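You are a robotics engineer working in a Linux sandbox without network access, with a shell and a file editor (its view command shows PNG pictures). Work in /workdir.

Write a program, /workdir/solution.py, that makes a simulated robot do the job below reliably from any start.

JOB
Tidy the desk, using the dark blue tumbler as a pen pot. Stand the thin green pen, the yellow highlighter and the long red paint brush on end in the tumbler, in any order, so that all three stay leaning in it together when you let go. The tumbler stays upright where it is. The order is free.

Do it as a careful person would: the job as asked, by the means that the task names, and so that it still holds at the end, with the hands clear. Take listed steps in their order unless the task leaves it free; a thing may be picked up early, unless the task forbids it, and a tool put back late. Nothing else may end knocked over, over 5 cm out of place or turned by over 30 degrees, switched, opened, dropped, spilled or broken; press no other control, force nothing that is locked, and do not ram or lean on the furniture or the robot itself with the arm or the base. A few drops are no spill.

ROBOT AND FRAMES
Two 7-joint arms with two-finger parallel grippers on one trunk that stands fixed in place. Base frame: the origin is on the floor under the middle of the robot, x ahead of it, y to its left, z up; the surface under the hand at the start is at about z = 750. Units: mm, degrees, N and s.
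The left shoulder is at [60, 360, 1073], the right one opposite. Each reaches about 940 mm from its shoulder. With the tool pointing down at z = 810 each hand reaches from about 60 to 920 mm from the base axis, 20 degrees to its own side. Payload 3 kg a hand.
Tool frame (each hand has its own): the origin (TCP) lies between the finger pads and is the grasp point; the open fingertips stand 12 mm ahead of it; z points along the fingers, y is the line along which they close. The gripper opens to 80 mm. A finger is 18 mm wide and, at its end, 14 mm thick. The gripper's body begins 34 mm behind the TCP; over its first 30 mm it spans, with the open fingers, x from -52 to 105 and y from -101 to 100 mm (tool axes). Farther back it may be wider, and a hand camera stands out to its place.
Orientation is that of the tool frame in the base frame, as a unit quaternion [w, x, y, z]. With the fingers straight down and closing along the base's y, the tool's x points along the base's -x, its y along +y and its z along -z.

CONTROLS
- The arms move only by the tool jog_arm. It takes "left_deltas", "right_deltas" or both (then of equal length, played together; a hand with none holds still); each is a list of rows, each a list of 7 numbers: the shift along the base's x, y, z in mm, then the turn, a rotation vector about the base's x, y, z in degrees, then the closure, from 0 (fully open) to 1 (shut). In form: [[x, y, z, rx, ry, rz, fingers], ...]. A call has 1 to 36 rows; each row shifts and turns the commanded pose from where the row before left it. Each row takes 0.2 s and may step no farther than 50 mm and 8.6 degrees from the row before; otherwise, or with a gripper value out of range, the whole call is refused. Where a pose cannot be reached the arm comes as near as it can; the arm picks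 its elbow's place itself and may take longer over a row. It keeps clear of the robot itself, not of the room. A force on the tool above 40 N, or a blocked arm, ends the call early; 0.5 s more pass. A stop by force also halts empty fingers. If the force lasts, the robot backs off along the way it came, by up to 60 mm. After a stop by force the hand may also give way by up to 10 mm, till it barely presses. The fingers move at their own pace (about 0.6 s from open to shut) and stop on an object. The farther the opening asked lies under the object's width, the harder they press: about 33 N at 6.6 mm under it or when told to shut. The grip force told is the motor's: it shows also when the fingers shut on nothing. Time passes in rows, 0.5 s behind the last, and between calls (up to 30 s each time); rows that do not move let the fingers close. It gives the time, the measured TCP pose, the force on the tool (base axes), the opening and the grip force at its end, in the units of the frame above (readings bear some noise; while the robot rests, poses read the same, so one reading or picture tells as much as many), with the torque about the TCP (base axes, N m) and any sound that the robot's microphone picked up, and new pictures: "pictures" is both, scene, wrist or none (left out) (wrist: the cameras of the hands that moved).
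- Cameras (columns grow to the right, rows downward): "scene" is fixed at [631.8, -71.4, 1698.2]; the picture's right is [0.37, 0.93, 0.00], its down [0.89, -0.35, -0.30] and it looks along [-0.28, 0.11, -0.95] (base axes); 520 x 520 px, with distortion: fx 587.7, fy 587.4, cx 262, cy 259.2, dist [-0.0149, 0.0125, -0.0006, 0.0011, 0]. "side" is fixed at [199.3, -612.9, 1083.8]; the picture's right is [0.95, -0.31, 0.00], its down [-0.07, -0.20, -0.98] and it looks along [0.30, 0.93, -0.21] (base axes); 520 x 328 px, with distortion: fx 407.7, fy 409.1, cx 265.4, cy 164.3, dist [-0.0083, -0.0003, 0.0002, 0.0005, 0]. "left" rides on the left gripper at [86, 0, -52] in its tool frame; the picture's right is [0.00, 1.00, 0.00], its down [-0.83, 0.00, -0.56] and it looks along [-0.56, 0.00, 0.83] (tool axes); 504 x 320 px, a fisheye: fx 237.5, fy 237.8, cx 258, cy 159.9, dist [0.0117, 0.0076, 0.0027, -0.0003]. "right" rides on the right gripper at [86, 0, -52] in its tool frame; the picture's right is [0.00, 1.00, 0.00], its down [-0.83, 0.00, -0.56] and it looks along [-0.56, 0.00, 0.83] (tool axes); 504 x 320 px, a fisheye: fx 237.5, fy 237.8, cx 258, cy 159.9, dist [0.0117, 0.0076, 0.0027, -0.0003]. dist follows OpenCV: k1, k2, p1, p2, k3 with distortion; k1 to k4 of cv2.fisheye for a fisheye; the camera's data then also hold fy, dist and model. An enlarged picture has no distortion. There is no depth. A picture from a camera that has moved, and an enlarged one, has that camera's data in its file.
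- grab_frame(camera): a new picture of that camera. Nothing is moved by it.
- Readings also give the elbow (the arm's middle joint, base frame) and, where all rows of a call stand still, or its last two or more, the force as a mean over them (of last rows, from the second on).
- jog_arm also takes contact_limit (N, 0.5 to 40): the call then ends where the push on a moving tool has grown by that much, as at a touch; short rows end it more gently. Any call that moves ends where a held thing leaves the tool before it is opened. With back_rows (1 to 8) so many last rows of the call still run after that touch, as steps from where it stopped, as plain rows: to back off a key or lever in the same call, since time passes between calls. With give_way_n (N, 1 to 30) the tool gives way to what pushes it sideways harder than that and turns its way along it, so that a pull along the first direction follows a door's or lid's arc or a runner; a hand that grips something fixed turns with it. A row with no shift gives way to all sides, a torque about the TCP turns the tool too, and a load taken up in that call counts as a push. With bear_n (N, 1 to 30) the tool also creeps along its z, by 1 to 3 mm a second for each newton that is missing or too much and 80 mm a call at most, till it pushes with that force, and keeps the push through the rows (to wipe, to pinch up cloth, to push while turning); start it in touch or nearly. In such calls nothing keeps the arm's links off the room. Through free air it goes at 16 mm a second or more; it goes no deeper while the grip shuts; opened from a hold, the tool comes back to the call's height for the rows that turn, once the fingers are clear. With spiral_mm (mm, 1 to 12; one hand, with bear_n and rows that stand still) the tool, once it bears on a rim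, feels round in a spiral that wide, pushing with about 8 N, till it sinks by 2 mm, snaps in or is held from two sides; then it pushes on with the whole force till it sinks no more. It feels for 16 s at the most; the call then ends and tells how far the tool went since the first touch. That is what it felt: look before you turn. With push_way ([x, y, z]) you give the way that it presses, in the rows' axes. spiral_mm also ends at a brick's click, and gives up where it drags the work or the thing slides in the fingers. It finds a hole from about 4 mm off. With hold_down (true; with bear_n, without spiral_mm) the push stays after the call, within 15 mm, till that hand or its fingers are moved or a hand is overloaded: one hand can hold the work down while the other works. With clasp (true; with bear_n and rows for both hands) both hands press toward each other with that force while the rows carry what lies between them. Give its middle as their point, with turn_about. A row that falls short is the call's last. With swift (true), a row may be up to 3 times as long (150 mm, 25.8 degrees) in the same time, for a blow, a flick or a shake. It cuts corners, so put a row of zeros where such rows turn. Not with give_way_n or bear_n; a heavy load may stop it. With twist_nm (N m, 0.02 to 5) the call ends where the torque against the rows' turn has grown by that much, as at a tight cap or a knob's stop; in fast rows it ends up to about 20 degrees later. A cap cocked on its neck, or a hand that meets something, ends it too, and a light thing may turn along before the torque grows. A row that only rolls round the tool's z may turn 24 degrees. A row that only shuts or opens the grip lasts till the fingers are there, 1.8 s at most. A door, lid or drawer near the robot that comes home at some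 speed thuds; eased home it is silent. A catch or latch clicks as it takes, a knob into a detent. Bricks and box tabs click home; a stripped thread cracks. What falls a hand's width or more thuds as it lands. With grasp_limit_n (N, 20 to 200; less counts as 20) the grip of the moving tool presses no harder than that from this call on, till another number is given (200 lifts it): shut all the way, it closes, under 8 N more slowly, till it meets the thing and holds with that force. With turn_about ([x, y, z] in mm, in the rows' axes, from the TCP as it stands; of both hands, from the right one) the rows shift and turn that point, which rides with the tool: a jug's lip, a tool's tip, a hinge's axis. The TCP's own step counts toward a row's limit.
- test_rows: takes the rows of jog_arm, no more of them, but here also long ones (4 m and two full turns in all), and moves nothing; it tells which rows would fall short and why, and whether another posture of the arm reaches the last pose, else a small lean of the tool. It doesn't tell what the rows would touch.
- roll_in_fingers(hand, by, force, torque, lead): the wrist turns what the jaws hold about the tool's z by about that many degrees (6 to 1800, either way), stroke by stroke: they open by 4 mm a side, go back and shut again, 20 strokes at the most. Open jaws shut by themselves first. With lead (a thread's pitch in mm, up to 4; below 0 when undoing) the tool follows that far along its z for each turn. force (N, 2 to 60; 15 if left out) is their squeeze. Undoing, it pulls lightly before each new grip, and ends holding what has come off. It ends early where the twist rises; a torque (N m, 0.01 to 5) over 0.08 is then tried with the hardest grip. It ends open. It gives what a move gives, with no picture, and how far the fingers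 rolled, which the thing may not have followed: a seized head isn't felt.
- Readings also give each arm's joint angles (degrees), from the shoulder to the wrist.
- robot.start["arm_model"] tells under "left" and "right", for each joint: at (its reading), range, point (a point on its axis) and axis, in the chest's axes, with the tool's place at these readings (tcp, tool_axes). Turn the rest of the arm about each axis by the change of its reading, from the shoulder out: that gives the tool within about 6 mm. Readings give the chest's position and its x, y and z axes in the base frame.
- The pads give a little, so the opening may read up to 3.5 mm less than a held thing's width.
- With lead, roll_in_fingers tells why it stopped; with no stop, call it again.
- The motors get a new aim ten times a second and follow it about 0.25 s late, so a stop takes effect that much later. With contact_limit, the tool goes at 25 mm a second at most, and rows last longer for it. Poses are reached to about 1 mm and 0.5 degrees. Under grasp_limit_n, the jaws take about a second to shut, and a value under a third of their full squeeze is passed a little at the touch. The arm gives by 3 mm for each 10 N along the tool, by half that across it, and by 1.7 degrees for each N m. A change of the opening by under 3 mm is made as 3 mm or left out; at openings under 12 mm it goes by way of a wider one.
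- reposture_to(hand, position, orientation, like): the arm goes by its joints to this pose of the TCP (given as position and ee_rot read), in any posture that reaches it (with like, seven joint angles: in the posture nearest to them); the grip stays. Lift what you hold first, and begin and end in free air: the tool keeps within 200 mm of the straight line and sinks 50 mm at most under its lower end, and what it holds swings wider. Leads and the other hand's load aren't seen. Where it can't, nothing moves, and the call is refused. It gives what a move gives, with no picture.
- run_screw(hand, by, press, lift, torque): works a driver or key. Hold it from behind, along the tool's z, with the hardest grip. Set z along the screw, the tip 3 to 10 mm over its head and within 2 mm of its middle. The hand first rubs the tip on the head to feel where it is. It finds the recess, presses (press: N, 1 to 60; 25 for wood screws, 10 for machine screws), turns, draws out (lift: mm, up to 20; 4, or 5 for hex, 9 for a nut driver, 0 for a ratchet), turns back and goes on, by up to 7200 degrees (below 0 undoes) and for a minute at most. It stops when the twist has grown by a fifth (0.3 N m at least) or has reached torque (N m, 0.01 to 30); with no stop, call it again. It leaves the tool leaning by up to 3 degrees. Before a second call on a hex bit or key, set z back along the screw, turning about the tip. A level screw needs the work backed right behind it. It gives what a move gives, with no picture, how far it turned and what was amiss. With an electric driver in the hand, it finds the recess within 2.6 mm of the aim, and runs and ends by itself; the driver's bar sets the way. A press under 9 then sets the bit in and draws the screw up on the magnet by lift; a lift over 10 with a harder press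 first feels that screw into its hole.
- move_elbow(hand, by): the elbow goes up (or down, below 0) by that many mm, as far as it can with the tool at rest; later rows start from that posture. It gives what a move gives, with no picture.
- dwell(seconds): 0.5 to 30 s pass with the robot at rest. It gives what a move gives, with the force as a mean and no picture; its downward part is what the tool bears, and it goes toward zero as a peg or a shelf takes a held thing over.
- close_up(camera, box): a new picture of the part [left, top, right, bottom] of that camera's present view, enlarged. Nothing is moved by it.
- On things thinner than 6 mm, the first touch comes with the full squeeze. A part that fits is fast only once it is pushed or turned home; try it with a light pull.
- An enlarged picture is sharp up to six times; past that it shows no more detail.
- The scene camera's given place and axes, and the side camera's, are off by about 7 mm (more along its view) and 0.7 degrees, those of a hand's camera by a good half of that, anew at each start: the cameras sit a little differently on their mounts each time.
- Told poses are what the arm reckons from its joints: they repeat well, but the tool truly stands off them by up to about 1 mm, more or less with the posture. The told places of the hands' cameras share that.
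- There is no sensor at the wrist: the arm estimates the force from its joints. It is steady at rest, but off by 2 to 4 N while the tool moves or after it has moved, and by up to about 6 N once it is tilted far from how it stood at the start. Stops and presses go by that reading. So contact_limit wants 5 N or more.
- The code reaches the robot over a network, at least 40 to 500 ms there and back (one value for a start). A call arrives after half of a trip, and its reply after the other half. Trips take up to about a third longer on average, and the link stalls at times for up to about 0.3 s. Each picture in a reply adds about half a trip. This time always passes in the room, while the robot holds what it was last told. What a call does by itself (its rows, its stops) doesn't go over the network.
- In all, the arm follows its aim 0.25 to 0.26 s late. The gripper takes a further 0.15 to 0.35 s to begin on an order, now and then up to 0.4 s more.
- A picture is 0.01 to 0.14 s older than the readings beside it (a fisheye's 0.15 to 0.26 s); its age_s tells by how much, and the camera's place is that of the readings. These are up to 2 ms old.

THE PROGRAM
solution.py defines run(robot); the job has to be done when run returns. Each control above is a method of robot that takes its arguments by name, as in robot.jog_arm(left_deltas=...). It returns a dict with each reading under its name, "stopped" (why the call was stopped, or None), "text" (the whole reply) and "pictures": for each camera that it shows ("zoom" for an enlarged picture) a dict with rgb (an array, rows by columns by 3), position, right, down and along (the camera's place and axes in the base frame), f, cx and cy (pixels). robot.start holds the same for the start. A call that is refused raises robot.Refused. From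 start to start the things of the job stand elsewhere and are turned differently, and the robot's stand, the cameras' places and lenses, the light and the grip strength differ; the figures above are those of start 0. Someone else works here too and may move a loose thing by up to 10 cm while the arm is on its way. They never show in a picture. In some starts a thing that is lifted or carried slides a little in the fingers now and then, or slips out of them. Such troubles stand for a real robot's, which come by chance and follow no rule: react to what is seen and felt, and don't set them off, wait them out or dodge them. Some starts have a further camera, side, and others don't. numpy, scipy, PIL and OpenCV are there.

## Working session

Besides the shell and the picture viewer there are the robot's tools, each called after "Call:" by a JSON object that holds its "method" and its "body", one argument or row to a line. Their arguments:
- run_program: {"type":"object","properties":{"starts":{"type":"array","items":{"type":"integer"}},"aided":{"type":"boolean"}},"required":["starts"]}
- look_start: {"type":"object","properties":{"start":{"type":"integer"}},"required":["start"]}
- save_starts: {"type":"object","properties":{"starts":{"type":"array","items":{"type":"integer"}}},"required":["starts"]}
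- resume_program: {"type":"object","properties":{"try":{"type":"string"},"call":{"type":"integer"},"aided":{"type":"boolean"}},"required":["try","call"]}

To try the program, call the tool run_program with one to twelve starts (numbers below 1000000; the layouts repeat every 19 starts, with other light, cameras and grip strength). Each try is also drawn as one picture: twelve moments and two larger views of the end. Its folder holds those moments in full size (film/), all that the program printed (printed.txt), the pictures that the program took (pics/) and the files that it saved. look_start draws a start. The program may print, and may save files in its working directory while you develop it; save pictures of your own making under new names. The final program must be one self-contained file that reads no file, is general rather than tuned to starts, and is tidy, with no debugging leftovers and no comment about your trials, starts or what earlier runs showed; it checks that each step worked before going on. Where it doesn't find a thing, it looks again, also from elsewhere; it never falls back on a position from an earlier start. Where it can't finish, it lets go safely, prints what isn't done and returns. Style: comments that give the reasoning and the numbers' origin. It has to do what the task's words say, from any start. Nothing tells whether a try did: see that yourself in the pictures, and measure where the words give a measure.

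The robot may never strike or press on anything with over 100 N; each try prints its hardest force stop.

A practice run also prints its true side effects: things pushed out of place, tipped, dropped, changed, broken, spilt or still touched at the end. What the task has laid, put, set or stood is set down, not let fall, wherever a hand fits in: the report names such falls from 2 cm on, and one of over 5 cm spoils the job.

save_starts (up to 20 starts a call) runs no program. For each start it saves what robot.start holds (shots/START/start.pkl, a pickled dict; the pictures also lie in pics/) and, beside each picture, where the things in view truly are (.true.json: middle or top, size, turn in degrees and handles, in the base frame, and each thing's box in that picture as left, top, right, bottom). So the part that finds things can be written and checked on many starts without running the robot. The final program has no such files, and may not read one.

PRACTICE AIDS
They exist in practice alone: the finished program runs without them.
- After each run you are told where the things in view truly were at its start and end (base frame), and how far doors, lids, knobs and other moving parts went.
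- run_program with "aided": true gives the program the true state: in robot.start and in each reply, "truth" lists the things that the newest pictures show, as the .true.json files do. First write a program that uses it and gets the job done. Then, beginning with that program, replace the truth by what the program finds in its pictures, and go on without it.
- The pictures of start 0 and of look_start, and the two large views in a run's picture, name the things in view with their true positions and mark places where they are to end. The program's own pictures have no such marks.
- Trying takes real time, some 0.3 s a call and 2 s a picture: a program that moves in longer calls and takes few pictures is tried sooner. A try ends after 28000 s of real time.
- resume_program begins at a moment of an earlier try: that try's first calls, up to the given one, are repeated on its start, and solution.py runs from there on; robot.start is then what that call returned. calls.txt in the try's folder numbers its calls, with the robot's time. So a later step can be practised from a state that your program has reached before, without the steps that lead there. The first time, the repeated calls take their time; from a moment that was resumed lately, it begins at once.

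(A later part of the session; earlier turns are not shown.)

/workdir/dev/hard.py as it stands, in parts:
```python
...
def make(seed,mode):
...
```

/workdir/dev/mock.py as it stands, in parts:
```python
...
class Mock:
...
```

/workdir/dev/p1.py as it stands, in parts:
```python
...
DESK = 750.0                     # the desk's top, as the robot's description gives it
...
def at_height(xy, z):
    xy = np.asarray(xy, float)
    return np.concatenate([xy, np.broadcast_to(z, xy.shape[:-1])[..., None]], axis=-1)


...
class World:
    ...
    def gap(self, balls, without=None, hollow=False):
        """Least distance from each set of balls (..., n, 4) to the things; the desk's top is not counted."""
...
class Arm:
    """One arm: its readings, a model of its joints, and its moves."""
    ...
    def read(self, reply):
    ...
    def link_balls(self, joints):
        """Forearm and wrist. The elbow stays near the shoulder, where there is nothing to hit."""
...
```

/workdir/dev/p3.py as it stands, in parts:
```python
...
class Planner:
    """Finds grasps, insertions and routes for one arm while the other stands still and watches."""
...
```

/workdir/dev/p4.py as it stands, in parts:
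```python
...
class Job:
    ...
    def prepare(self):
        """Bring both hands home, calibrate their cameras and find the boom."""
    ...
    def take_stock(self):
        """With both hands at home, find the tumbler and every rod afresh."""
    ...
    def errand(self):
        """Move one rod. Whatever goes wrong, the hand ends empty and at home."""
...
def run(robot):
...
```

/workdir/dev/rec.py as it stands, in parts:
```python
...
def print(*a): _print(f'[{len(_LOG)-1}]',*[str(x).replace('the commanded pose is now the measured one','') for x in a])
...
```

```bash
cd /workdir && cat dev/mock.py; grep -n "def link_balls" -A28 solution.py; grep -n "def fixtures_round" -A25 solution.py
```

```text
# offline dry run: a kinematic mock of the robot, the finders replaced by noisy truth
import sys,time,pickle,json,glob,traceback
for _f in ('p1','p2','p2b','p3','p4'): exec(compile(open(f'/workdir/dev/{_f}.py').read(),_f,'exec'))
np.set_printoptions(precision=0,suppress=True,linewidth=200)
LAY=pickle.load(open('/workdir/dev/layouts.pkl','rb'))
def truth_rod(kind,t):
    return Rod.lying_at(kind,t['centre'][:2],t['yaw'],False)
class Body(Arm):
    def step(s,pos,R,extra=None):
        def ln(J,e): return J.T@np.linalg.solve(J@J.T+1e-5*np.eye(6),e)
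        q=s.joints
        for _ in range(8):
            pts,ax,tcp,tool=s.chain(q); e=np.r_[(pos-tcp)/1000,cv2.Rodrigues(R@tool.T)[0][:,0]]
            if np.abs(e).max()<2e-4: break
            J=np.c_[np.cross(ax,tcp-pts)/1000,ax].T; st=ln(J,e); st*=min(1,0.15/np.abs(st).max())
            al=np.clip(st,*(s.limits.T-q)); fr=al==st
            if not fr.all(): st=al*~fr+ln(J*fr,e-J@(al*~fr))
            q=np.clip(q+st,*s.limits.T)
        s.joints=q; _,_,s.pos,s.R=s.chain(q)
        ok=np.linalg.norm(s.pos-pos)<3 and np.linalg.norm(cv2.Rodrigues(R@s.R.T)[0])<0.03
        if ok: s.pos,s.R=pos,R
        return ok
    def elbow(s):
        for _ in range(200):
            pts,ax,tcp,tool=s.chain(s.joints); J=np.c_[np.cross(ax,tcp-pts)/1000,ax].T; n=np.linalg.svd(J)[2][-1]
            z=[s.chain(s.joints+d*0.02*n)[0][3,2] for d in(-1,0,1)]; k=int(np.argmax(z))
            q=s.joints+(k-1)*0.02*n
            if k==1 or (q<s.limits[:,0]).any() or (q>s.limits[:,1]).any(): break
            s.joints=q; s.step(s.pos,s.R)
    def put(s,b): return np.c_[s.pos+b[:,:3]@s.R.T,b[:,3]]
class Mock:
    class Refused(Exception): pass
    def __init__(s,layout,seed,scatter):
        s.rng=np.random.default_rng(seed); s.start=pickle.load(open(f'/workdir/shots/{layout}/start.pkl','rb')); T=LAY[layout]
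        s.w=w=World(); w.post=np.array(T['boom swivel' if 'boom swivel' in T else 'lower boom arm']['pivot'][:2]); w.fixtures=fixtures_round(w.post)
        w.tumbler=np.array(T['travel tumbler']['centre'][:2]); w.lying={k:truth_rod(k,T[k.name]) for k in KINDS}
        a,b,c,d=at_height(w.post+np.array([(71,349),(15,390),(-45,309),(12,268)]),DESK+7)
        w.clutter=[(a+u*(d-a),b+u*(c-b),8) for u in np.linspace(0,1,8)]
        s.b={h:Body(s,h) for h in('left','right')}
        for b in s.b.values(): b.pos,b.R=b.pose[:3].copy(),tool_axes(b.pose); b.held=None; b.step(b.pos,b.R)
        s.notes=[]; s.calls=0; s.scatter=scatter; s.moves=1 if scatter else 0; s.slip=None; s.slips=2 if scatter else 0
        for _ in range(scatter-1): s.disturb(KINDS[s.rng.integers(3)] if s.rng.random()<.7 else None)
    def on_desk(s,pts):
        o=np.float32([(-415,680),(-380,300),(-325,100),(-305,45),(-260,12),(300,10),(300,680)])
        return min(cv2.pointPolygonTest(o,tuple(map(float,p[:2]-s.w.post)),True) for p in pts)
    def disturb(s,kind,rod=None,far=100):
        w=s.w
        for _ in range(200):
            a=s.rng.uniform(0,360); sh=level_way(a)*s.rng.uniform(.3,1)*far
            if kind is None:
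                t=w.tumbler; w.tumbler=None; st,w.standing=w.standing,{}; c=t+sh[:2]
                ok=w.gap(balls_at([at_height(c,DESK+10),at_height(c,RIM-30)],40))>10 and s.on_desk([c])>45; w.standing=st
                w.tumbler=c if ok else t
                if ok: w.standing={k:r.moved(sh) for k,r in st.items()}; return s.note(f'tumbler moved to {c-w.post}',False)
            else:
                r=rod or w.lying[kind]; r=Rod.lying_at(kind,r.middle[:2]+sh[:2],bearing(r.way)+s.rng.normal(0,20),r.head_down)
                if w.gap(r.balls(),kind)>(1 if rod else 8) and s.on_desk([r.foot,r.top])>5: w.lying[kind]=r; return s.note(f'{kind.name} now at {r.middle[:2]-w.post} {bearing(r.way):.0f}',False)
        if rod: w.lying[kind]=Rod.lying_at(kind,w.post+(-230,250),0,False)
    def note(s,t,bad=True):
        t=('!! ' if bad else '   ')+t
        if not s.notes or s.notes[-1][:22]!=t[:22]: s.notes.append(t); print(t)
    def reply(s,stopped=None):
        s.calls+=1; r={'stopped':stopped,'pictures':{'left':0,'right':0,'zoom':0}}
        for h,b in s.b.items():
            x,y,z,w=Rotation.from_matrix(b.R).as_quat()
            r.update({f'{h}_position':b.pos.tolist(),f'{h}_ee_rot':[w,x,y,z],f'{h}_joint angles':np.degrees(b.joints).tolist(),f'{h}_opening':b.opening})
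        return r
    def dwell(s,**k): return s.reply()
    grab_frame=close_up=dwell
    def move_elbow(s,hand,by): s.b[hand].elbow(); return s.reply()
    def test_rows(s,left_deltas=None,right_deltas=None):
        b=copy.copy(s.b['left' if left_deltas else 'right']); rows=np.array(left_deltas or right_deltas); s.tests=getattr(s,'tests',0)+1
        if len(rows)>36 or np.linalg.norm(rows[:,:3],axis=1).sum()>4000 or np.linalg.norm(rows[:,3:6],axis=1).sum()>720: print('   test refused'); raise s.Refused()
        for row in rows:
            for _ in range(3):
                ok=b.step(b.pos+row[:3]/3,Rotation.from_rotvec(row[3:6]/3,degrees=True).as_matrix()@b.R); q=np.degrees(b.joints)
                if not ok or (abs(q[1])>78 and q[3]>163 and abs(q[2])>75): print('   test short',q); return {'text':'would fall short'}
        return {'text':'every row is in reach'}
    def world_rod(s,b): return b.held._replace(foot=b.pos+b.R@b.held.foot,top=b.pos+b.R@b.held.top)
    def jaws(s,b,c):
        o=80*(1-c); w=s.w
        if c==1 and not b.held:
            b.opening=0.
            for k,r in list(w.lying.items()):
                if segment_distance(b.pos*(1,1,0),r.foot*(1,1,0),r.top*(1,1,0))<9 and b.pos[2]<DESK+22:
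                    yaw=bearing(-b.R[:,0]); 
                    if r.way@level_way(yaw)<0: r=r.with_foot(not r.head_down)
                    r=squared(r,np.r_[b.pos,yaw]); f,t=(np.array([r.foot,r.top])-b.pos)@b.R
                    b.held=r._replace(foot=f,top=t); del w.lying[k]; b.opening=2*k.radius-1
                    s.slip=s.rng.integers(3,14) if s.slips and s.rng.random()<.3 else None
                    s.pivot=s.rng.normal(0,6) if s.scatter and s.rng.random()<.3 else 0
                    break
        elif c<1:
            b.opening=o
            if b.held:
                r=s.world_rod(b); b.held=None; k=r.kind; low=min(r.foot[2],r.top[2])
                if np.linalg.norm(r.foot[:2]-w.tumbler)<30 and r.way[2]>.8:
                    if low>FLOOR+20: s.note(f'{k.name} fell {low-FLOOR:.0f} into the tumbler')
                    lean=unit(r.way[:2]+1e-6); c=r.foot[:2]+np.linspace(0,70,141)[:,None]*lean; c=c[np.linalg.norm(c-w.tumbler,axis=1)<37-k.radius][-1]
                    f=at_height(r.foot[:2],FLOOR); w.standing[k]=r._replace(foot=f,top=f+k.length*unit(at_height(c,RIM)-f))
                else:
                    if low>DESK+25: s.note(f'{k.name} fell {low-DESK:.0f}')
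                    w.lying[k]=Rod.lying_at(k,r.middle[:2]+s.rng.normal(0,3,2),bearing(r.way)+s.rng.normal(0,3),r.head_down)
    def jog_arm(s,left_deltas=None,right_deltas=None,contact_limit=None):
        side='left' if left_deltas else 'right'; b=s.b[side]; o=s.b['right' if left_deltas else 'left']; w=s.w; rows=np.array(left_deltas or right_deltas)
        assert len(rows)<=36 and np.linalg.norm(rows[:,:3],axis=1).max()<=50 and np.linalg.norm(rows[:,3:6],axis=1).max()<=8.6,'refused'
        for row in rows:
            if row[6]!=b.closure: b.closure=row[6]; s.jaws(b,row[6])
            p0,R0,q0=b.pos,b.R,b.joints
            if not b.step(p0+row[:3],Rotation.from_rotvec(row[3:6],degrees=True).as_matrix()@R0): s.note(f'{side} fell short q={np.degrees(b.joints)}'); return s.reply()
            hand=b.put(b.hand(b.opening)); rod=b.held and s.world_rod(b); kind=rod and rod.kind
            deep=DESK-min(lowest(hand[:24]),lowest(hand[:]) ,99999 if not rod else min(lowest(rod.balls()),rod.foot[2]-3 if rod.way[2]>.8 else 9999))
            if deep>1.0 and row[2]<0:
                if not contact_limit: s.note(f'{side} hit the desk')
                b.step(b.pos+UP*(deep-1),b.R); return s.reply('touch')
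            if contact_limit and not rod and b.pos[2]<DESK+20 and np.abs(row[:2]).max()>2:
                for k in w.lying:
                    for _ in range(12):
                        r=w.lying[k]; d=unit(row[:3]*(1,1,0))
                        if capsule_gap(hand[:36],[(r.foot+r.way*3,r.top-r.way*3,k.radius)])<0:
                            if abs(d@r.way)>.9: w.lying[k]=r.moved(d); continue
                            if np.linalg.norm(r.top-b.pos)<np.linalg.norm(r.foot-b.pos): r=r.with_foot(not r.head_down)
                            piv=r.foot+r.way*k.length*.72; way=unit(piv-r.foot-d); w.lying[k]=r._replace(foot=piv-way*k.length*.72,top=piv+way*k.length*.28)
            g=w.gap(hand,None,True)
            if g<-1.5 and not(w.standing and np.linalg.norm(b.pos[:2]-w.tumbler)<75 and b.pos[2]<960 and b.opening>2 and not rod): s.note(f'{side} hand hits by {-g:.0f} at {b.pos-at_height(w.tumbler,0)} from the tumbler')
            if rod:
                st,w.standing=w.standing,{}; g=w.gap(rod.balls(),None,True); w.standing=st
                if g<-3: s.note(f'held rod hits by {-g:.0f} at {rod.foot-at_height(w.tumbler,0)}')
            L=b.link_balls(b.joints)
            if w.gap(L)<0 : s.note(f'{side} links hit by {-w.gap(L):.0f}')
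            if capsule_gap(L,o.capsules())<-15: s.note('arms touch')
            if rod and row[2]>10 and s.pivot:
                r=Rotation.from_euler('y',s.pivot,degrees=True); b.held=b.held._replace(foot=r.apply(b.held.foot),top=r.apply(b.held.top)); s.pivot=0
            if rod and s.slip is not None and np.abs(row[:3]).max()>8:
                s.slip-=1
                if s.slip<=0:
                    s.slip=None; s.slips-=1; b.held=None; b.opening=0.; s.disturb(kind,rod,60); return s.reply('the held thing left the tool')
            if s.moves and not rod and contact_limit and 820<b.pos[2]<826 and s.rng.random()<.5:
                s.moves-=1; k=min(w.lying,key=lambda k:segment_distance(b.pos,w.lying[k].foot,w.lying[k].top)); 
                for _ in range(20):
                    old=w.lying[k]; s.disturb(k)
                    if w.gap(hand-(0,0,55,0))>3: break
                    w.lying[k]=old
        return s.reply()
class View:
    def __init__(s,camera,*a): s.camera=camera
    def hide(s,b): pass
    def correct(s,m): pass
    def of_desk(s,c): return s
def calibrate(v): return {'left':0,'right':0}
def find_post(v): return M.w.post+M.rng.normal(0,1.5,2),1
def find_clutter(v): return list(M.w.clutter)
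def find_tumbler(v,near=None): return M.w.tumbler+M.rng.normal(0,.8,2),1
def find_lying(v,k,before=None):
    r=M.w.lying.get(k)
    if not r: return Rod.lying_at(k,(0,0),0,False),0
    r=r.with_foot(False); return Rod.lying_at(k,r.middle[:2]+M.rng.normal(0,.7,2),bearing(r.way)+M.rng.normal(0,.4),False),1
def find_standing(v,k,t,before=None):
    r=M.w.standing.get(k)
    if not r: return before,0
    return r._replace(foot=r.foot+at_height(M.rng.normal(0,3,2),0),top=r.top+at_height(M.rng.normal(0,2,2),0)),50
def find_held(v,pose,held,tumbler):
    h=next((b.held for b in M.b.values() if b.held),None)
    return (h._replace(foot=h.foot+M.rng.normal(0,1,3)*(1,0,1)).with_foot(held.head_down),100) if h else (held,0)
_pick,_push,_lay=Job.pick,Job.push,Job.lay_down
def pick(s,p,g,w):
    M.errands+=1; print('  > pick',g.held.kind.name,p.arm.side,g.pose,np.array(g.pinch[:5],float),'cost %.0f'%g.cost,len(w)); return _pick(s,p,g,w)
def push(s,pl,p,w):
    M.errands+=1; M.shifts+=100; print('  > PUSH',p.rod.kind.name,pl.arm.side,p.pose,p.stroke,p.opening); return _push(s,pl,p,w)
def lay(s,p): M.shifts+=1; print('    SHIFT'); return _lay(s,p)
Job.pick,Job.push,Job.lay_down=pick,push,lay
_lower=Job.lower
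def lower(s,p,i): print('    in off%.0f'%abs(i.pose[3]-bearing(HOME[p.other.side][:2]-p.world.tumbler)),i.pose[3:],'cost %.0f'%i.cost,np.degrees(p.arm.joints)); return _lower(s,p,i)
Job.lower=lower
from scipy.stats import norm
def loss(p,held,wps):
    f,t=from_tool(steps([p.arm.pose,*wps]),np.array([held.foot,held.top])).transpose(1,0,2)
    room=np.array([min(cv2.pointPolygonTest(np.float32(DESK_END),s,True),60-s[0]) for s in (f+t)[:,:2]/2-p.world.post]); return norm.sf(room/(20+70*np.abs(unit(t-f)[:,2])))
_sc=Planner.safest_carry
def sc(s,held,ins):
    t=time.process_time(); r=_sc(s,held,ins); t=time.process_time()-t; pl=s.route(ins.entry,held,down_and_out(ins)).waypoints; a,b=loss(s,held,pl),loss(s,held,r)
    print('CARRY',held.kind.name[:3],'plain %d %.2f safe %d %.2f'%(len(a),a.sum(),len(b),b.sum()),len(pl),len(r),'%.1fs'%t); return r
Planner.safest_carry=sc
if __name__=='__main__':
    scatter=int(sys.argv[1]); seeds=[]
    for a in sys.argv[2:]: seeds+=list(range(*map(int,a.split(':')))) if ':' in a else [int(a)]
    for seed in seeds:
        print('=====',seed,'layout',seed%19); M=Mock(seed%19,seed,scatter); M.errands=M.shifts=0; t=time.process_time()
        try: run(M)
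        except Exception: traceback.print_exc(file=sys.stdout)
        bad=[n for n in M.notes if n[0]=='!']
        print('RESULT',seed,'OK' if len(M.w.standing)==3 else 'FAIL','errands',M.errands,'shifts',M.shifts,'bad',len(bad),'calls',M.calls,'tests',M.tests,'cpu %.0f'%(time.process_time()-t),flush=True)
374:    def link_balls(self, joints):
375-        """Forearm and wrist. The elbow stays near the shoulder, where there is nothing to hit."""
376-        points, axes, tcp, tool = self.chain(joints)
377-        wrist, across = points[4], axes[5]
378-        back = axes[4] * np.sign(axes[4] @ (points[3] - wrist))
379-        forearm = [(*(wrist + b * back + side * across), r) for b, side, r in (
380-            (330, 0, 70), (230, 0, 80), (150, 60, 62), (150, -60, 62), (70, 75, 58), (70, -75, 58), (0, 75, 60),
381-            (0, -75, 60), (0, 0, 65))]
382-        head = [(*(tcp + z * tool[:, 2] + side * across), 56) for z, side in ((-245, 0), (-200, 25), (-200, -25))]
383-        return np.array(forearm + head)
384-
385-    def column(self):
386-        """A capsule round the arm's base and shoulder."""
387-        return at_height(self.points[0, :2], DESK), self.points[0], 115
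388-
389-    def capsules(self):
390-        """The whole arm as it stands, as an obstacle for the other one."""
391-        points, _, tcp, tool = self.chain(self.joints)
392-        body = tcp - 65 * tool[:, 2]
393-        return [self.column(), (points[0], points[3], 100), (points[3], points[4], 130),
394-                (tcp - 110 * tool[:, 2], tcp - 230 * tool[:, 2], 95),
395-                (body - 65 * tool[:, 1], body + 65 * tool[:, 1], 80), (body, body + 95 * tool[:, 0], 30)]
396-
397-    def rows(self, path):
398-        """The argument for jog_arm that leads along the path from its first pose on."""
399-        axes = tool_axes(path)
400-        turns = Rotation.from_matrix(axes[1:] @ axes[:-1].transpose(0, 2, 1)).as_rotvec(degrees=True)
401-        rows = np.c_[np.diff(path, axis=0)[:, :3], turns, np.full(len(turns), self.closure)]
402-        return {f"{self.side}_deltas": rows.tolist()}
255:def fixtures_round(post):
256-    """Capsules round the microphone boom and the furniture by it, from the found foot of its post."""
257-    parts = (
258-        ((0, 0, 0), (0, 25, 505), 32),           # the post
259-        ((0, 25, 505), (0, 556, 490), 40),       # the boom, across the desk
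260-        ((0, 580, 480), (0, 740, 370), 95),      # the microphone in its mount
261-        ((0, 5, -8), (0, 5, -8), 72),            # the sock knotted round the post
262-        ((-75, 25, 28), (-95, -25, 5), 22),      # its end, over the desk's edge
263-        ((238, 261, 0), (238, 261, 260), 148),   # the speaker
264-        ((-215, 628, 5), (-155, 628, 5), 42),    # the mouse
265-        ((330, 450, 250), (330, 1100, 250), 150),  # the monitor
266-        ((190, -290, 0), (190, -290, 330), 240),   # the cat tree beside the desk
267-    )
268-    origin = at_height(post, DESK)
269-    return [(origin + a, origin + b, radius) for a, b, radius in parts]
270-
271-
272-# ---------------------------------------------------------------- an arm
273-
274-class Arm:
275-    """One arm: its readings, a model of its joints, and its moves."""
276-
277-    def __init__(self, robot, side):
278-        self.robot, self.side = robot, side
279-        model = robot.start["arm_model"][side]
280-        chest, origin = np.array(robot.start["chest axes"], float).T, np.array(robot.start["chest position"], float)
```

```bash
cd /workdir && cat dev/p2.py dev/p2b.py
```

```text
# ---------------------------------------------------------------- pictures

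class View:
    """A picture and its camera. `mount` corrects the told camera: a shift (mm) and a turn (degrees) in its own axes."""

    def __init__(self, camera, picture, mount=np.zeros(6)):
        self.camera, self.picture = camera, picture
        self.rgb = picture["rgb"]
        self.correct(mount)
        self.focal = np.array([picture["f"], picture.get("fy", picture["f"])])
        self.fisheye = picture.get("model") == "fisheye"
        # A fisheye's centre is told from the first pixel's corner, not from its middle.
        self.centre = np.array([picture["cx"], picture["cy"]]) - 0.5 * self.fisheye
        self.hidden = np.zeros(self.rgb.shape[:2], np.uint8)

    def correct(self, mount):
        self.mount = mount
        told = Rotation.from_matrix(np.array([self.picture[axis] for axis in ("right", "down", "along")], float).T)
        self.origin = self.picture["position"] + told.apply(mount[:3])
        self.axes = (told * Rotation.from_rotvec(mount[3:], degrees=True)).as_matrix()

    def hide(self, balls):
        """Mark what these balls (a hand, the tumbler) cover, so that it counts neither for nor against a thing."""
        balls = balls[unit(balls[:, :3] - self.origin) @ self.axes[:, 2] > 0.2]
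        across = unit(np.cross(balls[:, :3] - self.origin, self.axes[:, 2] + 1e-3))
        centres = self.pixels(balls[:, :3])
        radii = np.linalg.norm(self.pixels(balls[:, :3] + across * balls[:, 3:]) - centres, axis=-1)
        covered = np.zeros_like(self.hidden)
        for centre, radius in zip(centres, radii):
            cv2.circle(covered, tuple(int(c) for c in centre), int(radius), 1, -1)
        self.hidden = self.hidden | cv2.morphologyEx(covered, cv2.MORPH_CLOSE, np.ones((15, 15), np.uint8))

    def of_desk(self, world):
        """A copy for seeking things on the desk: it hides the tumbler with its contents, and the mat's green hem."""
        view = View(self.camera, self.picture, self.mount)
        view.hidden = self.hidden
        walls = [at_height(world.tumbler + ring(radius - 6, 20), z) for radius, z in
                 np.linspace((BASE_RADIUS, DESK + 6), (RIM_RADIUS, RIM + 6), 12)]
        view.hide(balls_at(np.vstack([*walls, at_height(world.tumbler + grid(*[(-20, 0, 20)] * 2), RIM)]), 6))
        hem = np.vstack([np.linspace(a, b, 80) for a, b in zip(MAT, MAT[1:])])
        view.hide(balls_at(at_height(world.post + hem, DESK + 2), 7))
        return view

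    def tones(self):
        """How much each pixel looks like each colour, from about 0 (the desk's wood) to 1.

        Ratios of the channels don't change with the exposure. As logarithms of (red/green, blue/green), wood is
        (0.15, -0.1), the highlighter (0.15, -0.75), the pen (-0.35, -0.4), the brush (0.7, -0.05) and the tumbler
        (-0.2, 0.35); against the light all are paler."""
        red, green, blue = np.log(self.rgb.astype(np.float32) + 8).transpose(2, 0, 1)
        u, v = red - green, blue - green
        tones = {"yellow": (-v - 0.15 + np.minimum(u, 0)) / 0.55,
                 "green": (0.03 - np.maximum(u, v)) / 0.3,
                 "red": (u - 0.1 + np.minimum(v, 0)) / 0.45,
                 "blue": (v - u + 0.25) / 0.6,
                 "white": (blue - 3.6) / 1.5 - 2 * np.abs(u - v),
                 "dark": (5.2 - (red + green + blue) / 3) / 1.3}
        return {name: np.where(self.hidden, np.nan, np.clip(tone, 0, 1.4)) for name, tone in tones.items()}

    def pixels(self, points):
        local = (points - self.origin) @ self.axes
        off_axis = np.hypot(local[..., 0], local[..., 1]) + 1e-9
        angle = np.arctan2(off_axis, local[..., 2])
        if self.fisheye:
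            radius = angle * np.polyval([*self.picture["dist"][::-1], 1], angle ** 2)
        else:  # only enlarged pictures, which have no distortion
            radius = np.tan(np.minimum(angle, 1.5))
        return local[..., :2] * (radius / off_axis)[..., None] * self.focal + self.centre

    def sample(self, image, points):
        """The image's values where the points show; NaN outside the picture."""
        where = self.pixels(points).astype(np.float32)
        values = cv2.remap(image, where.reshape(len(where), -1, 2), None, cv2.INTER_LINEAR, borderValue=(np.nan,) * 4)
        return values.reshape(where.shape[:-1] + image.shape[2:])

    def tone(self, name, points):
        return self.sample(self.tones[name], points)

    def on_level(self, seen_as, told_view, z):
        """Where the sight lines that `told_view` takes to these points truly meet the height z."""
        rays = (seen_as - told_view.origin) @ told_view.axes @ self.axes.T
        return self.origin + rays * ((z - self.origin[2]) / rays[:, 2])[:, None]


def desk_points(z, step=1.0):
    x0, x1, y0, y1 = WORK_AREA
    return at_height(np.stack(np.meshgrid(np.arange(x0, x1, step), np.arange(y0, y1, step), indexing="ij"), axis=-1), z)


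def desk_grain(view):
    """The wood's grain as a map of the desk (1 mm a pixel), and where that map is usable."""
    points = desk_points(DESK)
    rgb = view.sample(view.rgb.astype(np.float32), points)
    red, blue = rgb[..., 0], rgb[..., 2]
    steep = unit(view.origin - points)[..., 2] > 0.45
    wood = steep & (red > 30) & (red < 250) & (red > blue) & (red < 2 * blue)
    light = np.log(np.nan_to_num(rgb.mean(axis=-1), nan=100) + 10)
    return cv2.GaussianBlur(light, (0, 0), 1.2) - cv2.GaussianBlur(light, (0, 0), 6), wood


def grain_matches(first, second, reach):
    """Pairs of desk points at which two grain maps show the same patch of wood."""
    (grain_a, wood_a), (grain_b, wood_b) = first, second
    half, pairs = 20, []
    usable = cv2.blur((wood_a & wood_b).astype(np.float32), (2 * half + 9,) * 2) > 0.97
    edge = half + reach
    for i, j in itertools.product(range(edge, usable.shape[0] - edge, 25), range(edge, usable.shape[1] - edge, 25)):
        if not usable[i, j]:
            continue
        fit = cv2.matchTemplate(grain_b[i - edge:i + edge + 1, j - edge:j + edge + 1],
                                grain_a[i - half:i + half + 1, j - half:j + half + 1], cv2.TM_CCOEFF_NORMED)
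        u, v = np.unravel_index(fit.argmax(), fit.shape)
        if fit[u, v] > 0.65 and 0 < u < 2 * reach and 0 < v < 2 * reach:
            fine = [(line[0] - line[2]) / (2 * (line[0] - 2 * line[1] + line[2]) - 1e-9)  # the top of a parabola
                    for line in (fit[u - 1:u + 2, v], fit[u, v - 1:v + 2])]
            pairs.append(((i, j), (i + u - reach + fine[0], j + v - reach + fine[1])))
    return at_height(np.reshape(pairs, (-1, 2, 2)) + (WORK_AREA[0], WORK_AREA[2]), DESK)


def calibrate(views):
    """The hand cameras' mount errors (some 4 mm and 0.4 degrees), from the wood grain seen from several sides."""
    prior = np.tile([4, 4, 4, 0.5, 0.5, 0.5], 2)
    errors = np.zeros(12)

    def corrected(values):
        return [View(v.camera, v.picture, values[:6] if v.camera == "left" else values[6:]) for v in views]

    for reach in (18, 5):
        used = corrected(errors)
        grains = [desk_grain(view) for view in used]
        matches = [(a, b, grain_matches(grains[a], grains[b], reach))
                   for a, b in itertools.combinations(range(len(used)), 2)]

        def misfit(values):
            now = corrected(values)
            apart = [now[a].on_level(pairs[:, 0], used[a], DESK) - now[b].on_level(pairs[:, 1], used[b], DESK)
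                     for a, b, pairs in matches]
            return np.r_[np.vstack(apart)[:, :2].ravel(), values / prior]

        errors = least_squares(misfit, errors, loss="soft_l1").x
        errors = least_squares(misfit, errors, loss="cauchy", f_scale=0.7).x
    return {"left": errors[:6], "right": errors[6:]}


# ---------------------------------------------------------------- finding things
#
# Each thing is found by laying its known shape over the pictures at many places and scoring the contrast
# between the shape's inside and what lies just outside it.

FAINT = 0.2  # a contrast between a rod's against the light (0.4 and up) and that of wood grain (under 0.1)


def known_mean(values, axis):
    """The mean of the values that are not NaN; 0 where there are none."""
    return np.nansum(values, axis=axis) / np.maximum(np.isfinite(values).sum(axis=axis), 1)


def climb(score, start, step):
    """Search round `start` in ever finer steps: the best parameters and their score."""
    offsets = grid(*[(0, -1, 1, -2, 2)] * len(start)) * step
    for scale in (1, 1 / 2, 1 / 4, 1 / 8):
        trials = start + offsets * scale
        scores = score(trials)
        start = trials[scores.argmax()]
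    return start, scores.max()


def band_contrast(view, tone, points, ways, radius):
    """At points on the axes of rods (rods by points by 3): by how much the rod's tone passes that on its two sides."""
    across = unit(np.cross(ways[:, None], points - view.origin))
    near, far = 1.25 * radius + 1, 1.25 * radius + 4
    offsets = np.array([-far, -near, -0.7 * radius, 0, 0.7 * radius, near, far])
    values = view.tone(tone, points[:, :, None] + offsets[:, None] * across[:, :, None])
    sides = values[..., :2].mean(axis=-1), values[..., 5:].mean(axis=-1)
    return values[..., 2:5].mean(axis=-1) - (np.fmax(*sides) + known_mean(np.stack(sides), 0)) / 2


def apparent_end(view, kind, tails, ways, along):
    """Where on its axis a band's end shows: seen at a slant, the rod's thickness shifts or lengthens a band."""
    cosine = np.sum(unit(tails + along * ways - view.origin) * ways, axis=1)
    shift = 0.8 * kind.radius * cosine / np.sqrt(np.maximum(1 - cosine ** 2, 0.1))  # 0.8: the mean over its width
    return along + (-np.abs(shift) if along == 0 else np.abs(shift) if along == kind.length else shift)[:, None]


def rod_score(views, kind, tails, ways):
    """How well rods with these tails and directions fit the views: each clear sight adds about 0.8.

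    A stretch that is in view and lacks its colour counts against a place, one that is hidden does not count. So a
    single end in view is enough to tell how far along its own line the rod lies."""
    total = 0
    for view, band in itertools.product(views, kind.bands):
        begin, end, tone, weight = band
        count = max((end - begin) // 3, 3)
        first, last = (apparent_end(view, kind, tails, ways, along) for along in (begin, end))
        along = first + (last - first) * (np.arange(count) + 0.5) / count
        if band is kind.bands[0]:  # the paint has to stop at its ends
            along = np.hstack([along, first - np.arange(1.5, 15, 3), last + np.arange(1.5, 15, 3)])
        points = tails[:, None] + along[..., None] * ways[:, None]
        contrast = np.minimum(band_contrast(view, tone, points, ways, kind.radius), 1)
        gain = np.nansum(contrast[:, :count] - FAINT, axis=1) - np.fmax(contrast[:, count:], 0).sum(axis=1)
        total = total + weight * gain / count
    return total


def runs_on(views, kind, tail, way):
    """How strongly the rod's colour goes on well past either end of its paint, as that of a hem or a cable would."""
    begin, end, tone, _ = kind.bands[0]
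    beyond = np.arange(12, 45, 3)
    points = tail + np.array([begin - beyond, end + beyond])[..., None] * way
    contrast = [np.fmax(band_contrast(view, tone, points, np.array([way, way]), kind.radius), 0) for view in views]
    return np.median(contrast, axis=-1).sum(axis=0).max()


def lying_candidates(views, kind, count=4):
    """Middles and directions of the likeliest bars of the rod's paint on a map of the desk (2 mm a pixel)."""
    begin, end, tone, _ = kind.bands[0]
    half, beside = (end - begin) / 2, 2 * kind.radius + 5
    points = desk_points(DESK + kind.radius, 2.0)
    seen = known_mean(np.array([view.tone(tone, points) for view in views]), 0).astype(np.float32)
    x, y = np.mgrid[-110:111:2, -110:111:2]
    angles, responses = np.arange(0, 180, 7.5), []
    for way in level_way(angles):
        along, across = x * way[0] + y * way[1], y * way[0] - x * way[1]
        patches = [(np.abs(along - ahead) < length) & (np.abs(across - aside) < 4) for ahead, aside, length in (
            (0, 0, half), (0, -beside, half), (0, beside, half), (-half - 25, 0, 12), (half + 25, 0, 12))]
        bar, *around = (cv2.filter2D(seen, -1, np.float32(patch / patch.sum())) for patch in patches)
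        responses.append(bar - np.max(around, axis=0))
    responses = np.array(responses)
    for _ in range(count):
        k, i, j = np.unravel_index(responses.argmax(), responses.shape)
        yield points[i, j], angles[k]
        responses[:, max(i - 20, 0):i + 21, max(j - 20, 0):j + 21] = 0


def find_lying(views, kind, before=None):
    """The best fit of the rod lying on the desk, and its score.

    A close view may show only a part of it, and not which end is which. So the place where it lay `before` is tried
    too, and of two equal fits the one wins that points as it did then."""
    paint_middle = sum(kind.bands[0][:2]) / 2
    candidates, fits = list(lying_candidates(views, kind)), []
    if before:
        candidates.append((before.foot + paint_middle * before.way, bearing(before.way)))
    for (centre, angle), flip in itertools.product(candidates, (0, 180)):
        def place(trials):
            ways = level_way(angle + flip + trials[:, 2])
            return centre + (trials[:, :1] - paint_middle) * ways + trials[:, 1:2] * np.cross(UP, ways), ways

        values, score = climb(lambda trials: rod_score(views, kind, *place(trials)), np.zeros(3), (8, 2, 2))
        (tail,), (way,) = place(values[None])
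        fits.append((Rod(kind, tail, tail + kind.length * way, False), score - runs_on(views, kind, tail, way)))
    return max(fits, key=lambda fit: fit[1] + (0.015 * fit[0].way @ before.way if before else 0))


def not_walled_in(view, points, tumbler):
    """Which of the points are outside the tumbler, or show through its mouth."""
    sight = view.origin - points
    at_rim = points[..., :2] + sight[..., :2] * ((RIM - points[..., 2]) / sight[..., 2])[..., None]
    outside = (points[..., 2] > RIM) | (np.linalg.norm(points[..., :2] - tumbler, axis=-1) > RIM_RADIUS)
    return outside | (np.linalg.norm(at_rim - tumbler, axis=-1) < RIM_RADIUS - 4)


def paint_shown(view, kind, tails, ways, pose, tumbler):
    """About how many mm of paint a view shows on rods held at `pose`, less what it should show and does not.

    Each stretch counts by its size in the picture, or a rod that pointed at the camera would score for paint that
    takes up no room there. The view may have the rod 2 mm off the middle between the pads: that is the camera's
    error, which would pass for a wide pivot when seen from the front."""
    begin, end, tone, _ = kind.bands[0]
    first, last = (apparent_end(view, kind, tails, ways, along) for along in (begin, end))
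    edges = tails[:, None] + (first + (last - first) * np.linspace(0, 1, 71))[..., None] * ways[:, None]
    points = (edges[:, 1:] + edges[:, :-1]) / 2
    angles = np.linalg.norm(np.diff(unit(edges - view.origin), axis=1), axis=-1)
    sizes = angles * np.linalg.norm(pose[:3] - view.origin) * not_walled_in(view, points, tumbler)
    scores = []
    for off in (-2, 0, 2):
        contrast = band_contrast(view, tone, points + off * tool_axes(pose)[:, 1], ways, kind.radius)
        gain = np.interp(contrast, (0, FAINT, 1.1), (-0.5, 0, 0.7))  # from this near, a clear sight gives 1.1
        scores.append(np.nansum(sizes * gain, axis=1) - abs(off) / 2)
    return np.max(scores, axis=0)


def find_held(views, pose, held, tumbler):
    """The rod in the hand at `pose`, and its score. It is taken to sit as `held` unless the views speak against that.

    The pads keep it in the tool's x-z plane, in which it can slide along itself, creep across and pivot."""
    kind = held.kind
    reach = -held.foot @ held.way
    pinch, tilt = held.foot + reach * held.way, np.arctan2(held.way[2], held.way[0])

    def place(trials):
        angle = tilt + np.radians(trials[:, 2])
        ways = np.c_[np.cos(angle), 0 * angle, np.sin(angle)]
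        feet = pinch + (trials[:, :1] - reach) * ways + trials[:, 1:2] * np.cross((0, 1, 0), ways)
        return feet, feet + kind.length * ways

    def score(trials):
        feet, tops = (from_tool(pose, ends)[0] for ends in place(trials))
        tails, heads = (tops, feet) if held.head_down else (feet, tops)
        shown = sum(paint_shown(view, kind, tails, unit(heads - tails), pose, tumbler) for view in views)
        return shown - np.abs(trials) @ (0.2, 0.6, 0.35)

    trials = grid(np.arange(-36, 37, 9), (0,), np.arange(-60, 61, 2.5))
    values, most = climb(score, trials[score(trials).argmax()], (4, 2, 1.5))
    (foot,), (top,) = place(values[None])
    return Rod(kind, foot, top, held.head_down), most


def tumbler_score(views, centres, offset):
    """The contrast in blue across the tumbler's outline, `offset` mm to either side, for each place of its axis."""
    flare = (RIM_RADIUS - BASE_RADIUS) / (RIM - DESK)
    share = np.linspace(0.06, 0.94, 8)
    total = 0
    for view in views:
        toward = view.origin[:2] - centres
        # The sides show where the sight lines graze the cone; between them, the base's near arc and the rim's far one.
        radius_at_eye = BASE_RADIUS + flare * (view.origin[2] - DESK)
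        graze = np.arccos(np.clip(radius_at_eye / np.linalg.norm(toward, axis=1), -1, 1))[:, None]
        angle = np.arctan2(toward[:, 1], toward[:, 0])[:, None] + np.hstack(
            [graze * (2 * share - 1), np.pi + (np.pi - graze) * (2 * share - 1), graze + 0 * share, -graze + 0 * share])
        height = np.r_[0 * share, 1 + 0 * share, share, share][:, None] * (RIM - DESK)
        outward = level_way(np.degrees(angle))
        points = at_height(centres, DESK)[:, None] + outward * (BASE_RADIUS - 1 + flare * height) + height * UP
        tangents = np.where(np.arange(32)[:, None] < 16, np.cross(UP, outward), UP + flare * outward)
        normals = unit(np.cross(tangents, points - view.origin))
        from_middle = points - at_height(centres, (RIM + DESK) / 2)[:, None]
        normals *= np.sign(np.sum(normals * from_middle, axis=-1, keepdims=True))
        inner, outer = points - offset * normals, points + offset * normals
        contrast = sum(weight * (view.tone(tone, inner) - view.tone(tone, outer))
                       for tone, weight in (("blue", 0.7), ("dark", 0.3)))
        total = total + np.nan_to_num(contrast).mean(axis=1)
    return total / len(views)


def find_tumbler(views, near=None):
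    """The best place for the upright tumbler's axis, anywhere or within someone's 10 cm of `near`, and its score."""
    trials = desk_points(0, 7.0)[..., :2].reshape(-1, 2)
    if near is not None:
        trials = trials[np.linalg.norm(trials - near, axis=1) < 125]
    scores = tumbler_score(views, trials, 6)
    start, _ = climb(lambda centres: tumbler_score(views, centres, 3.5), trials[scores.argmax()], (3, 3))
    centre, _ = climb(lambda centres: tumbler_score(views, centres, 2), start, (1, 1))
    return centre, tumbler_score(views, centre[None], 4)[0]


def find_post(views):
    """The foot of the microphone boom's post, which tells where the desk stands, and its score.

    The post is dark, with a white sock knotted round it 28 mm over the desk. The tumbler may hide that, so the
    three edges of the black mat's end count as well."""
    hem = np.vstack([np.linspace(a, b, 10)[1:-1] for a, b in zip(MAT, MAT[1:])])
    inward = np.repeat([(1, 0), (0, 1), (-1, 0)], 8, axis=0)

    def score(centres, offset):
        axis = at_height(centres, DESK + 28)[:, None]
        sock, post = axis + at_height(ring(45, 16), 0), axis + np.outer(np.arange(0, 200, 20), (0, 0.05, 1))
        on, off = (at_height(centres[:, None] + hem + side * offset * inward, DESK + 2) for side in (1, -1))
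        return np.mean([np.nan_to_num(view.tone("dark", on) - view.tone("dark", off)).mean(axis=1)
                        + 0.3 * np.nan_to_num(view.tone("white", sock) - 0.4).mean(axis=1)
                        + 0.3 * np.nan_to_num(view.tone("dark", post) - 0.7).mean(axis=1) for view in views], axis=0)

    trials = desk_points(0, 8.0)[..., :2].reshape(-1, 2)
    return climb(lambda centres: score(centres, 4), trials[score(trials, 9).argmax()], (4, 4))


def find_standing(views, kind, tumbler, before=None):
    """The rod standing in the tumbler, and about how many mm of it the views show between them.

    Only its upper part shows, which tells little of where its foot is. That is drawn to where it was `before`,
    since a rod that is let go keeps its foot about in place and falls against the rim."""
    def place(trials):
        feet = at_height(tumbler + trials[:, :2], FLOOR)
        return feet, unit(at_height(tumbler + trials[:, 2:], RIM) - feet)

    def score(trials, head_down):
        feet, ways = place(trials)
        total = 0
        for view, band in itertools.product(views, kind.bands):
            begin, end, tone, weight = band
            inside = np.arange(begin + 1, end, 2.5)
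            along = np.r_[inside, begin - np.array([1, 3.5, 6]), end + np.array([1, 3.5, 6])]
            height = kind.length - along if head_down else along
            own, height = (np.arange(len(along)) < len(inside))[height > 50], height[height > 50]
            if not own.any():
                continue
            points = feet[:, None] + height[:, None] * ways[:, None]
            contrast = band_contrast(view, tone, points, ways, kind.radius)
            gain = np.where(own, contrast - 0.15, -np.maximum(contrast, 0) * (band is kind.bands[0]))
            total = total + 2.5 * min(2 * weight, 1) * np.nansum(gain * not_walled_in(view, points, tumbler), axis=1)
        outside = (shortfall(BASE_RADIUS - WALL / 2 - kind.radius, np.linalg.norm(trials[:, :2], axis=1))
                   + shortfall(RIM_RADIUS - kind.radius, np.linalg.norm(trials[:, 2:], axis=1)))
        off_rim = shortfall(np.linalg.norm(trials[:, 2:], axis=1), RIM_RADIUS - WALL - kind.radius)
        drawn = np.linalg.norm(feet - before.foot, axis=1) if before else 0
        return total - 3 * outside - 0.4 * off_rim - 0.7 * drawn

    bottoms = np.vstack([before.foot[:2] - tumbler if before else ring(0, 1), ring(17, 8)])
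    mouths = np.vstack([ring(radius, int(1.5 * radius) + 1) for radius in range(0, 33, 4)])
    trials = np.array([(*bottom, *mouth) for bottom in bottoms for mouth in mouths])
    fits = []
    for head_down in (before.head_down,) if before else (False, True):
        values, most = climb(lambda t: score(t, head_down), trials[score(trials, head_down).argmax()], (4, 4, 1.5, 1.5))
        (foot,), (way,) = place(values[None])
        fits.append((Rod(kind, foot, foot + kind.length * way, head_down), most))
    return max(fits, key=lambda fit: fit[1])


def find_clutter(views):
    """Capsules over the wallet, 14 high: whatever is red and much too broad for the brush."""
    points = desk_points(DESK + 7, 2.0)
    red = np.any([view.tone("red", points) > 0.35 for view in views], axis=0).astype(np.uint8)
    red = cv2.morphologyEx(red, cv2.MORPH_OPEN, cv2.getStructuringElement(cv2.MORPH_ELLIPSE, (21, 21)))
    capsules = []
    for outline in cv2.findContours(red, cv2.RETR_EXTERNAL, cv2.CHAIN_APPROX_SIMPLE)[0]:
        a, b, c, d = at_height(2 * cv2.boxPoints(cv2.minAreaRect(outline))[:, ::-1] + points[0, 0, :2], DESK + 7)
        capsules += [(a + share * (d - a), b + share * (c - b), 8) for share in np.linspace(0, 1, 8)]
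    return capsules
```

```bash
cd /workdir && export OMP_NUM_THREADS=1 && cat > dev/d16.py <<'E'
import sys
sys.argv=['x','any','999999:999999']; exec(open('/workdir/dev/hard.py').read())
_n=Mock.note
def note(s,t,bad=True):
    if 'links' in t:
        st=[f.name for f in traceback.extract_stack() if f.filename in('p1','p3','p4')]
        b=s.b['left']; L=b.link_balls(b.joints); g=[s.w.gap(l[None]) for l in L]
        print('  ',t,st[3:],b.pos,np.degrees(b.joints),int(np.argmin(g)),L[int(np.argmin(g))]-np.r_[at_height(s.w.post,DESK),0])
Mock.note=note
_f=Arm.follow
print(make(113,'any'))
_rh=Planner.route_home
def rh(s,trail):
    r=_rh(s,trail); print('home',r and r.end.clearance, r and np.array(r.waypoints),'trail',np.array(trail)); return r
Planner.route_home=rh
Job.tidy=lambda s:(s.prepare(),s.take_stock(),s.errand())
run(M)
E
python3 dev/d16.py 2>&1 | tail -50; sed -n 274,443p dev/p1.py
```

```text
highlighter anywhere at [-148.  214.] -179
home 10 [[ 415.  385. 1085.  -66.    0.  -10.]] trail [[ 400.  210. 1010.    0.    0.    5.]
 [ 430.  120. 1010. -150.    0.   25.]
 [ 420.  160. 1010.  -90.    0.  -15.]]
home 10 [[ 415. -280. 1085.   66.    0.  -10.]] trail [[ 400. -110. 1010.    0.    0.    5.]
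 [ 430.  -20. 1010.  150.    0.   25.]
 [ 420.  -60. 1010.   90.    0.  -15.]]
  > PUSH highlighter left [ 572.  -23.  765. -165.    0.  -24.] [  0. -36.   0.] 80.0
home -10 [[ 430.  -60. 1085. -115.    0.  -24.]
 [ 415.  385. 1085.  -66.    0.  -10.]] trail [[ 415.  385. 1085.  -26.    0.  -33.]
 [ 572.  -23.  875. -165.    0.  -24.]]
   left links hit by 6 ['move', 'jog'] [523. -60. 946.] [  23.   27.   15.  102.   18.   62. -120.] 9 [-43. 209. 420.  56.]
   left links hit by 11 ['move', 'jog'] [508. -60. 969.] [  23.   22.   16.  106.   20.   61. -115.] 9 [-64. 217. 443.  56.]
   left links hit by 4 ['move', 'jog'] [492. -60. 992.] [  23.   17.   16.  110.   22.   59. -110.] 9 [-85. 224. 466.  56.]
Not done; not seen standing in the tumbler: highlighter, pen, paint brush
class Arm:
    """One arm: its readings, a model of its joints, and its moves."""

    def __init__(self, robot, side):
        self.robot, self.side = robot, side
        model = robot.start["arm_model"][side]
        chest, origin = np.array(robot.start["chest axes"], float).T, np.array(robot.start["chest position"], float)
        self.zero, self.limits = np.radians(model["at"]), np.radians(model["range"])
        self.points = np.array(model["point"]) @ chest.T + origin
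        self.axes = unit(np.array(model["axis"]) @ chest.T)
        self.tcp, self.tool = chest @ model["tcp"] + origin, chest @ np.array(model["tool_axes"]).T
        self.cross = np.array([np.cross(np.eye(3), axis) for axis in self.axes])
        self.pose = np.zeros(6)
        self.closure = 0.0
        self.home_joints = None
        self.read(robot.start)

    def read(self, reply):
        w, x, y, z = reply[f"{self.side}_ee_rot"]
        turn = Rotation.from_quat([x, y, z, w]) * Rotation.from_matrix(HAND_DOWN)
        yaw, roll, pitch = turn.as_euler("ZXY", degrees=True)
        self.pose = np.array([*reply[f"{self.side}_position"], wound_near(yaw, self.pose[3]), roll, pitch])
        self.joints = np.radians(reply[f"{self.side}_joint angles"])
        self.opening = reply[f"{self.side}_opening"]
        self.way_here = [self.pose]

    def after(self, waypoints, joints):
        """A stand-in for planning ahead: this arm as it will stand after going through the waypoints."""
        arm = copy.copy(self)
        arm.pose, arm.joints, arm.way_here = waypoints[-1], joints, self.way_here and [*self.way_here, *waypoints]
        return arm

    def at_home(self):
        """A stand-in for this arm back at home, by whatever way."""
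        arm = copy.copy(self)
        arm.pose, arm.joints, arm.way_here = HOME[self.side], self.home_joints, None
        return arm

    def gets_here(self):
        """Of a stand-in: whether the robot itself, which also knows where its trunk is, finds the way here in reach."""
        if not self.way_here:
            return True
        for pace in (3, 6, 12):  # test_rows takes long rows, but no more than 36
            poses = steps(self.way_here, 28 * pace, 6 * pace)
            if len(poses) <= MOST_ROWS:
                break
        try:
            reply = self.robot.test_rows(**self.rows([self.way_here[0], *poses]))
        except self.robot.Refused:  # over 4 m or two turns in all
            return False
        return "fall short" not in reply["text"]

    def wound_up(self):
        """At home: by how many degrees the joints are off their usual angles, beyond the 20 that do no harm."""
        return max(np.degrees(np.abs(self.joints - self.home_joints).max()) - 20, 0)

    def chain(self, joints):
        """Each joint's point and axis, the TCP and the tool's axes at these joint angles."""
        change = (joints - self.zero)[:, None, None]
        turns = np.eye(3) + np.sin(change) * self.cross + (1 - np.cos(change)) * self.cross @ self.cross
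        turn, shift, points, axes = np.eye(3), np.zeros(3), [], []
        for point, axis, own in zip(self.points, self.axes, turns):
            points.append(turn @ point + shift)
            axes.append(turn @ axis)
            turn = turn @ own
            shift = points[-1] - turn @ point
        return np.array(points), np.array(axes), turn @ self.tcp + shift, turn @ self.tool

    def follow(self, poses):
        """The joint angles along the poses, or None if the arm would fall short or whip through a dead point.

        jog_arm moves the joints as little as it can and leaves it to the others when one is at its end, so
        least-norm steps foretell its postures to a few degrees."""
        def least_norm(jacobian, error):
            return jacobian.T @ np.linalg.solve(jacobian @ jacobian.T + 1e-6 * np.eye(6), error)

        joints, track = self.joints, []
        for pose, wanted in zip(poses, tool_axes(poses)):
            before = joints
            for _ in range(2):
                points, axes, tcp, tool = self.chain(joints)
                error = np.r_[(pose[:3] - tcp) / 1000, cv2.Rodrigues(wanted @ tool.T)[0][:, 0]]
                jacobian = np.c_[np.cross(axes, tcp - points) / 1000, axes].T
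                step = least_norm(jacobian, error)
                allowed = np.clip(step, *(self.limits.T - joints))
                free = allowed == step
                if not free.all():
                    step = allowed * ~free + least_norm(jacobian * free, error - jacobian @ (allowed * ~free))
                joints = joints + step
            room = np.where(joints < before, joints - self.limits[:, 0], self.limits[:, 1] - joints)
            near_end = room < np.radians(3)
            # The others can stand in for one joint that rolls, but hardly for one that bends (every second one).
            if near_end.sum() > 1 or near_end[1::2].any() or np.abs(joints - before).max() > np.radians(20):
                return None
            track.append(joints)
        return np.array(track)

    def hand(self, opening):
        return hand_balls(self.side, opening)

    def link_balls(self, joints):
        """Forearm and wrist. The elbow stays near the shoulder, where there is nothing to hit."""
        points, axes, tcp, tool = self.chain(joints)
        wrist, across = points[4], axes[5]
        back = axes[4] * np.sign(axes[4] @ (points[3] - wrist))
        forearm = [(*(wrist + b * back + side * across), r) for b, side, r in (
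            (330, 0, 70), (230, 0, 80), (150, 60, 62), (150, -60, 62), (70, 75, 58), (70, -75, 58), (0, 75, 60),
            (0, -75, 60), (0, 0, 65))]
        head = [(*(tcp + z * tool[:, 2] + side * across), 56) for z, side in ((-245, 0), (-200, 25), (-200, -25))]
        return np.array(forearm + head)

    def column(self):
        """A capsule round the arm's base and shoulder."""
        return at_height(self.points[0, :2], DESK), self.points[0], 115

    def capsules(self):
        """The whole arm as it stands, as an obstacle for the other one."""
        points, _, tcp, tool = self.chain(self.joints)
        body = tcp - 65 * tool[:, 2]
        return [self.column(), (points[0], points[3], 100), (points[3], points[4], 130),
                (tcp - 110 * tool[:, 2], tcp - 230 * tool[:, 2], 95),
                (body - 65 * tool[:, 1], body + 65 * tool[:, 1], 80), (body, body + 95 * tool[:, 0], 30)]

    def rows(self, path):
        """The argument for jog_arm that leads along the path from its first pose on."""
        axes = tool_axes(path)
        turns = Rotation.from_matrix(axes[1:] @ axes[:-1].transpose(0, 2, 1)).as_rotvec(degrees=True)
        rows = np.c_[np.diff(path, axis=0)[:, :3], turns, np.full(len(turns), self.closure)]
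        return {f"{self.side}_deltas": rows.tolist()}

    def jog(self, poses, **options):
        """Run through the poses and make sure of having arrived; gives the reason if the move was stopped."""
        for first in range(0, len(poses), MOST_ROWS):
            part = poses[first:first + MOST_ROWS]
            reply = self.robot.jog_arm(**self.rows([self.pose, *part]), **options)
            self.pose = (self.pose + part[-1]) / 2  # near enough to tell how the yaw is wound, wherever it stopped
            self.read(reply)
            if reply["stopped"]:
                return reply["stopped"]
            miss = np.abs(self.pose - part[-1])
            if miss[:3].max() > 5 or miss[3:].max() > 3:
                raise Trouble(f"the {self.side} hand fell short of its aim")
        return None

    def move(self, *waypoints):
        """Go through the waypoints in free air."""
        stopped = self.jog(steps([self.pose, *waypoints]))
        if stopped:
            raise Trouble(stopped)

    def feel(self, goal, mm):
        """Go slowly toward `goal` in rows of `mm`; tells whether a touch ended the move."""
        stopped = self.jog(steps([self.pose, goal], mm=mm), contact_limit=TOUCH)
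        if stopped and self.closure == 1 and "left the tool" in stopped:
            raise Trouble(stopped)
        return bool(stopped)

    def set_down(self, goal, way):
        """Go down against `way` till a touch, expected at `goal`, and ease off; the last bit is felt in short rows."""
        touched = self.feel(shifted(goal, 9 * way), 5) or self.feel(shifted(goal, -5 * way), 0.8)
        if touched:
            self.move(shifted(self.pose, way))

    def raise_elbow(self):
        """With the elbow at its highest the arm is in one and the same posture, however it came to this pose."""
        self.read(self.robot.move_elbow(hand=self.side, by=300))

    def set_jaws(self, opening):
        self.closure = 1 - opening / FULL_OPENING
        self.jog(self.pose[None])
```

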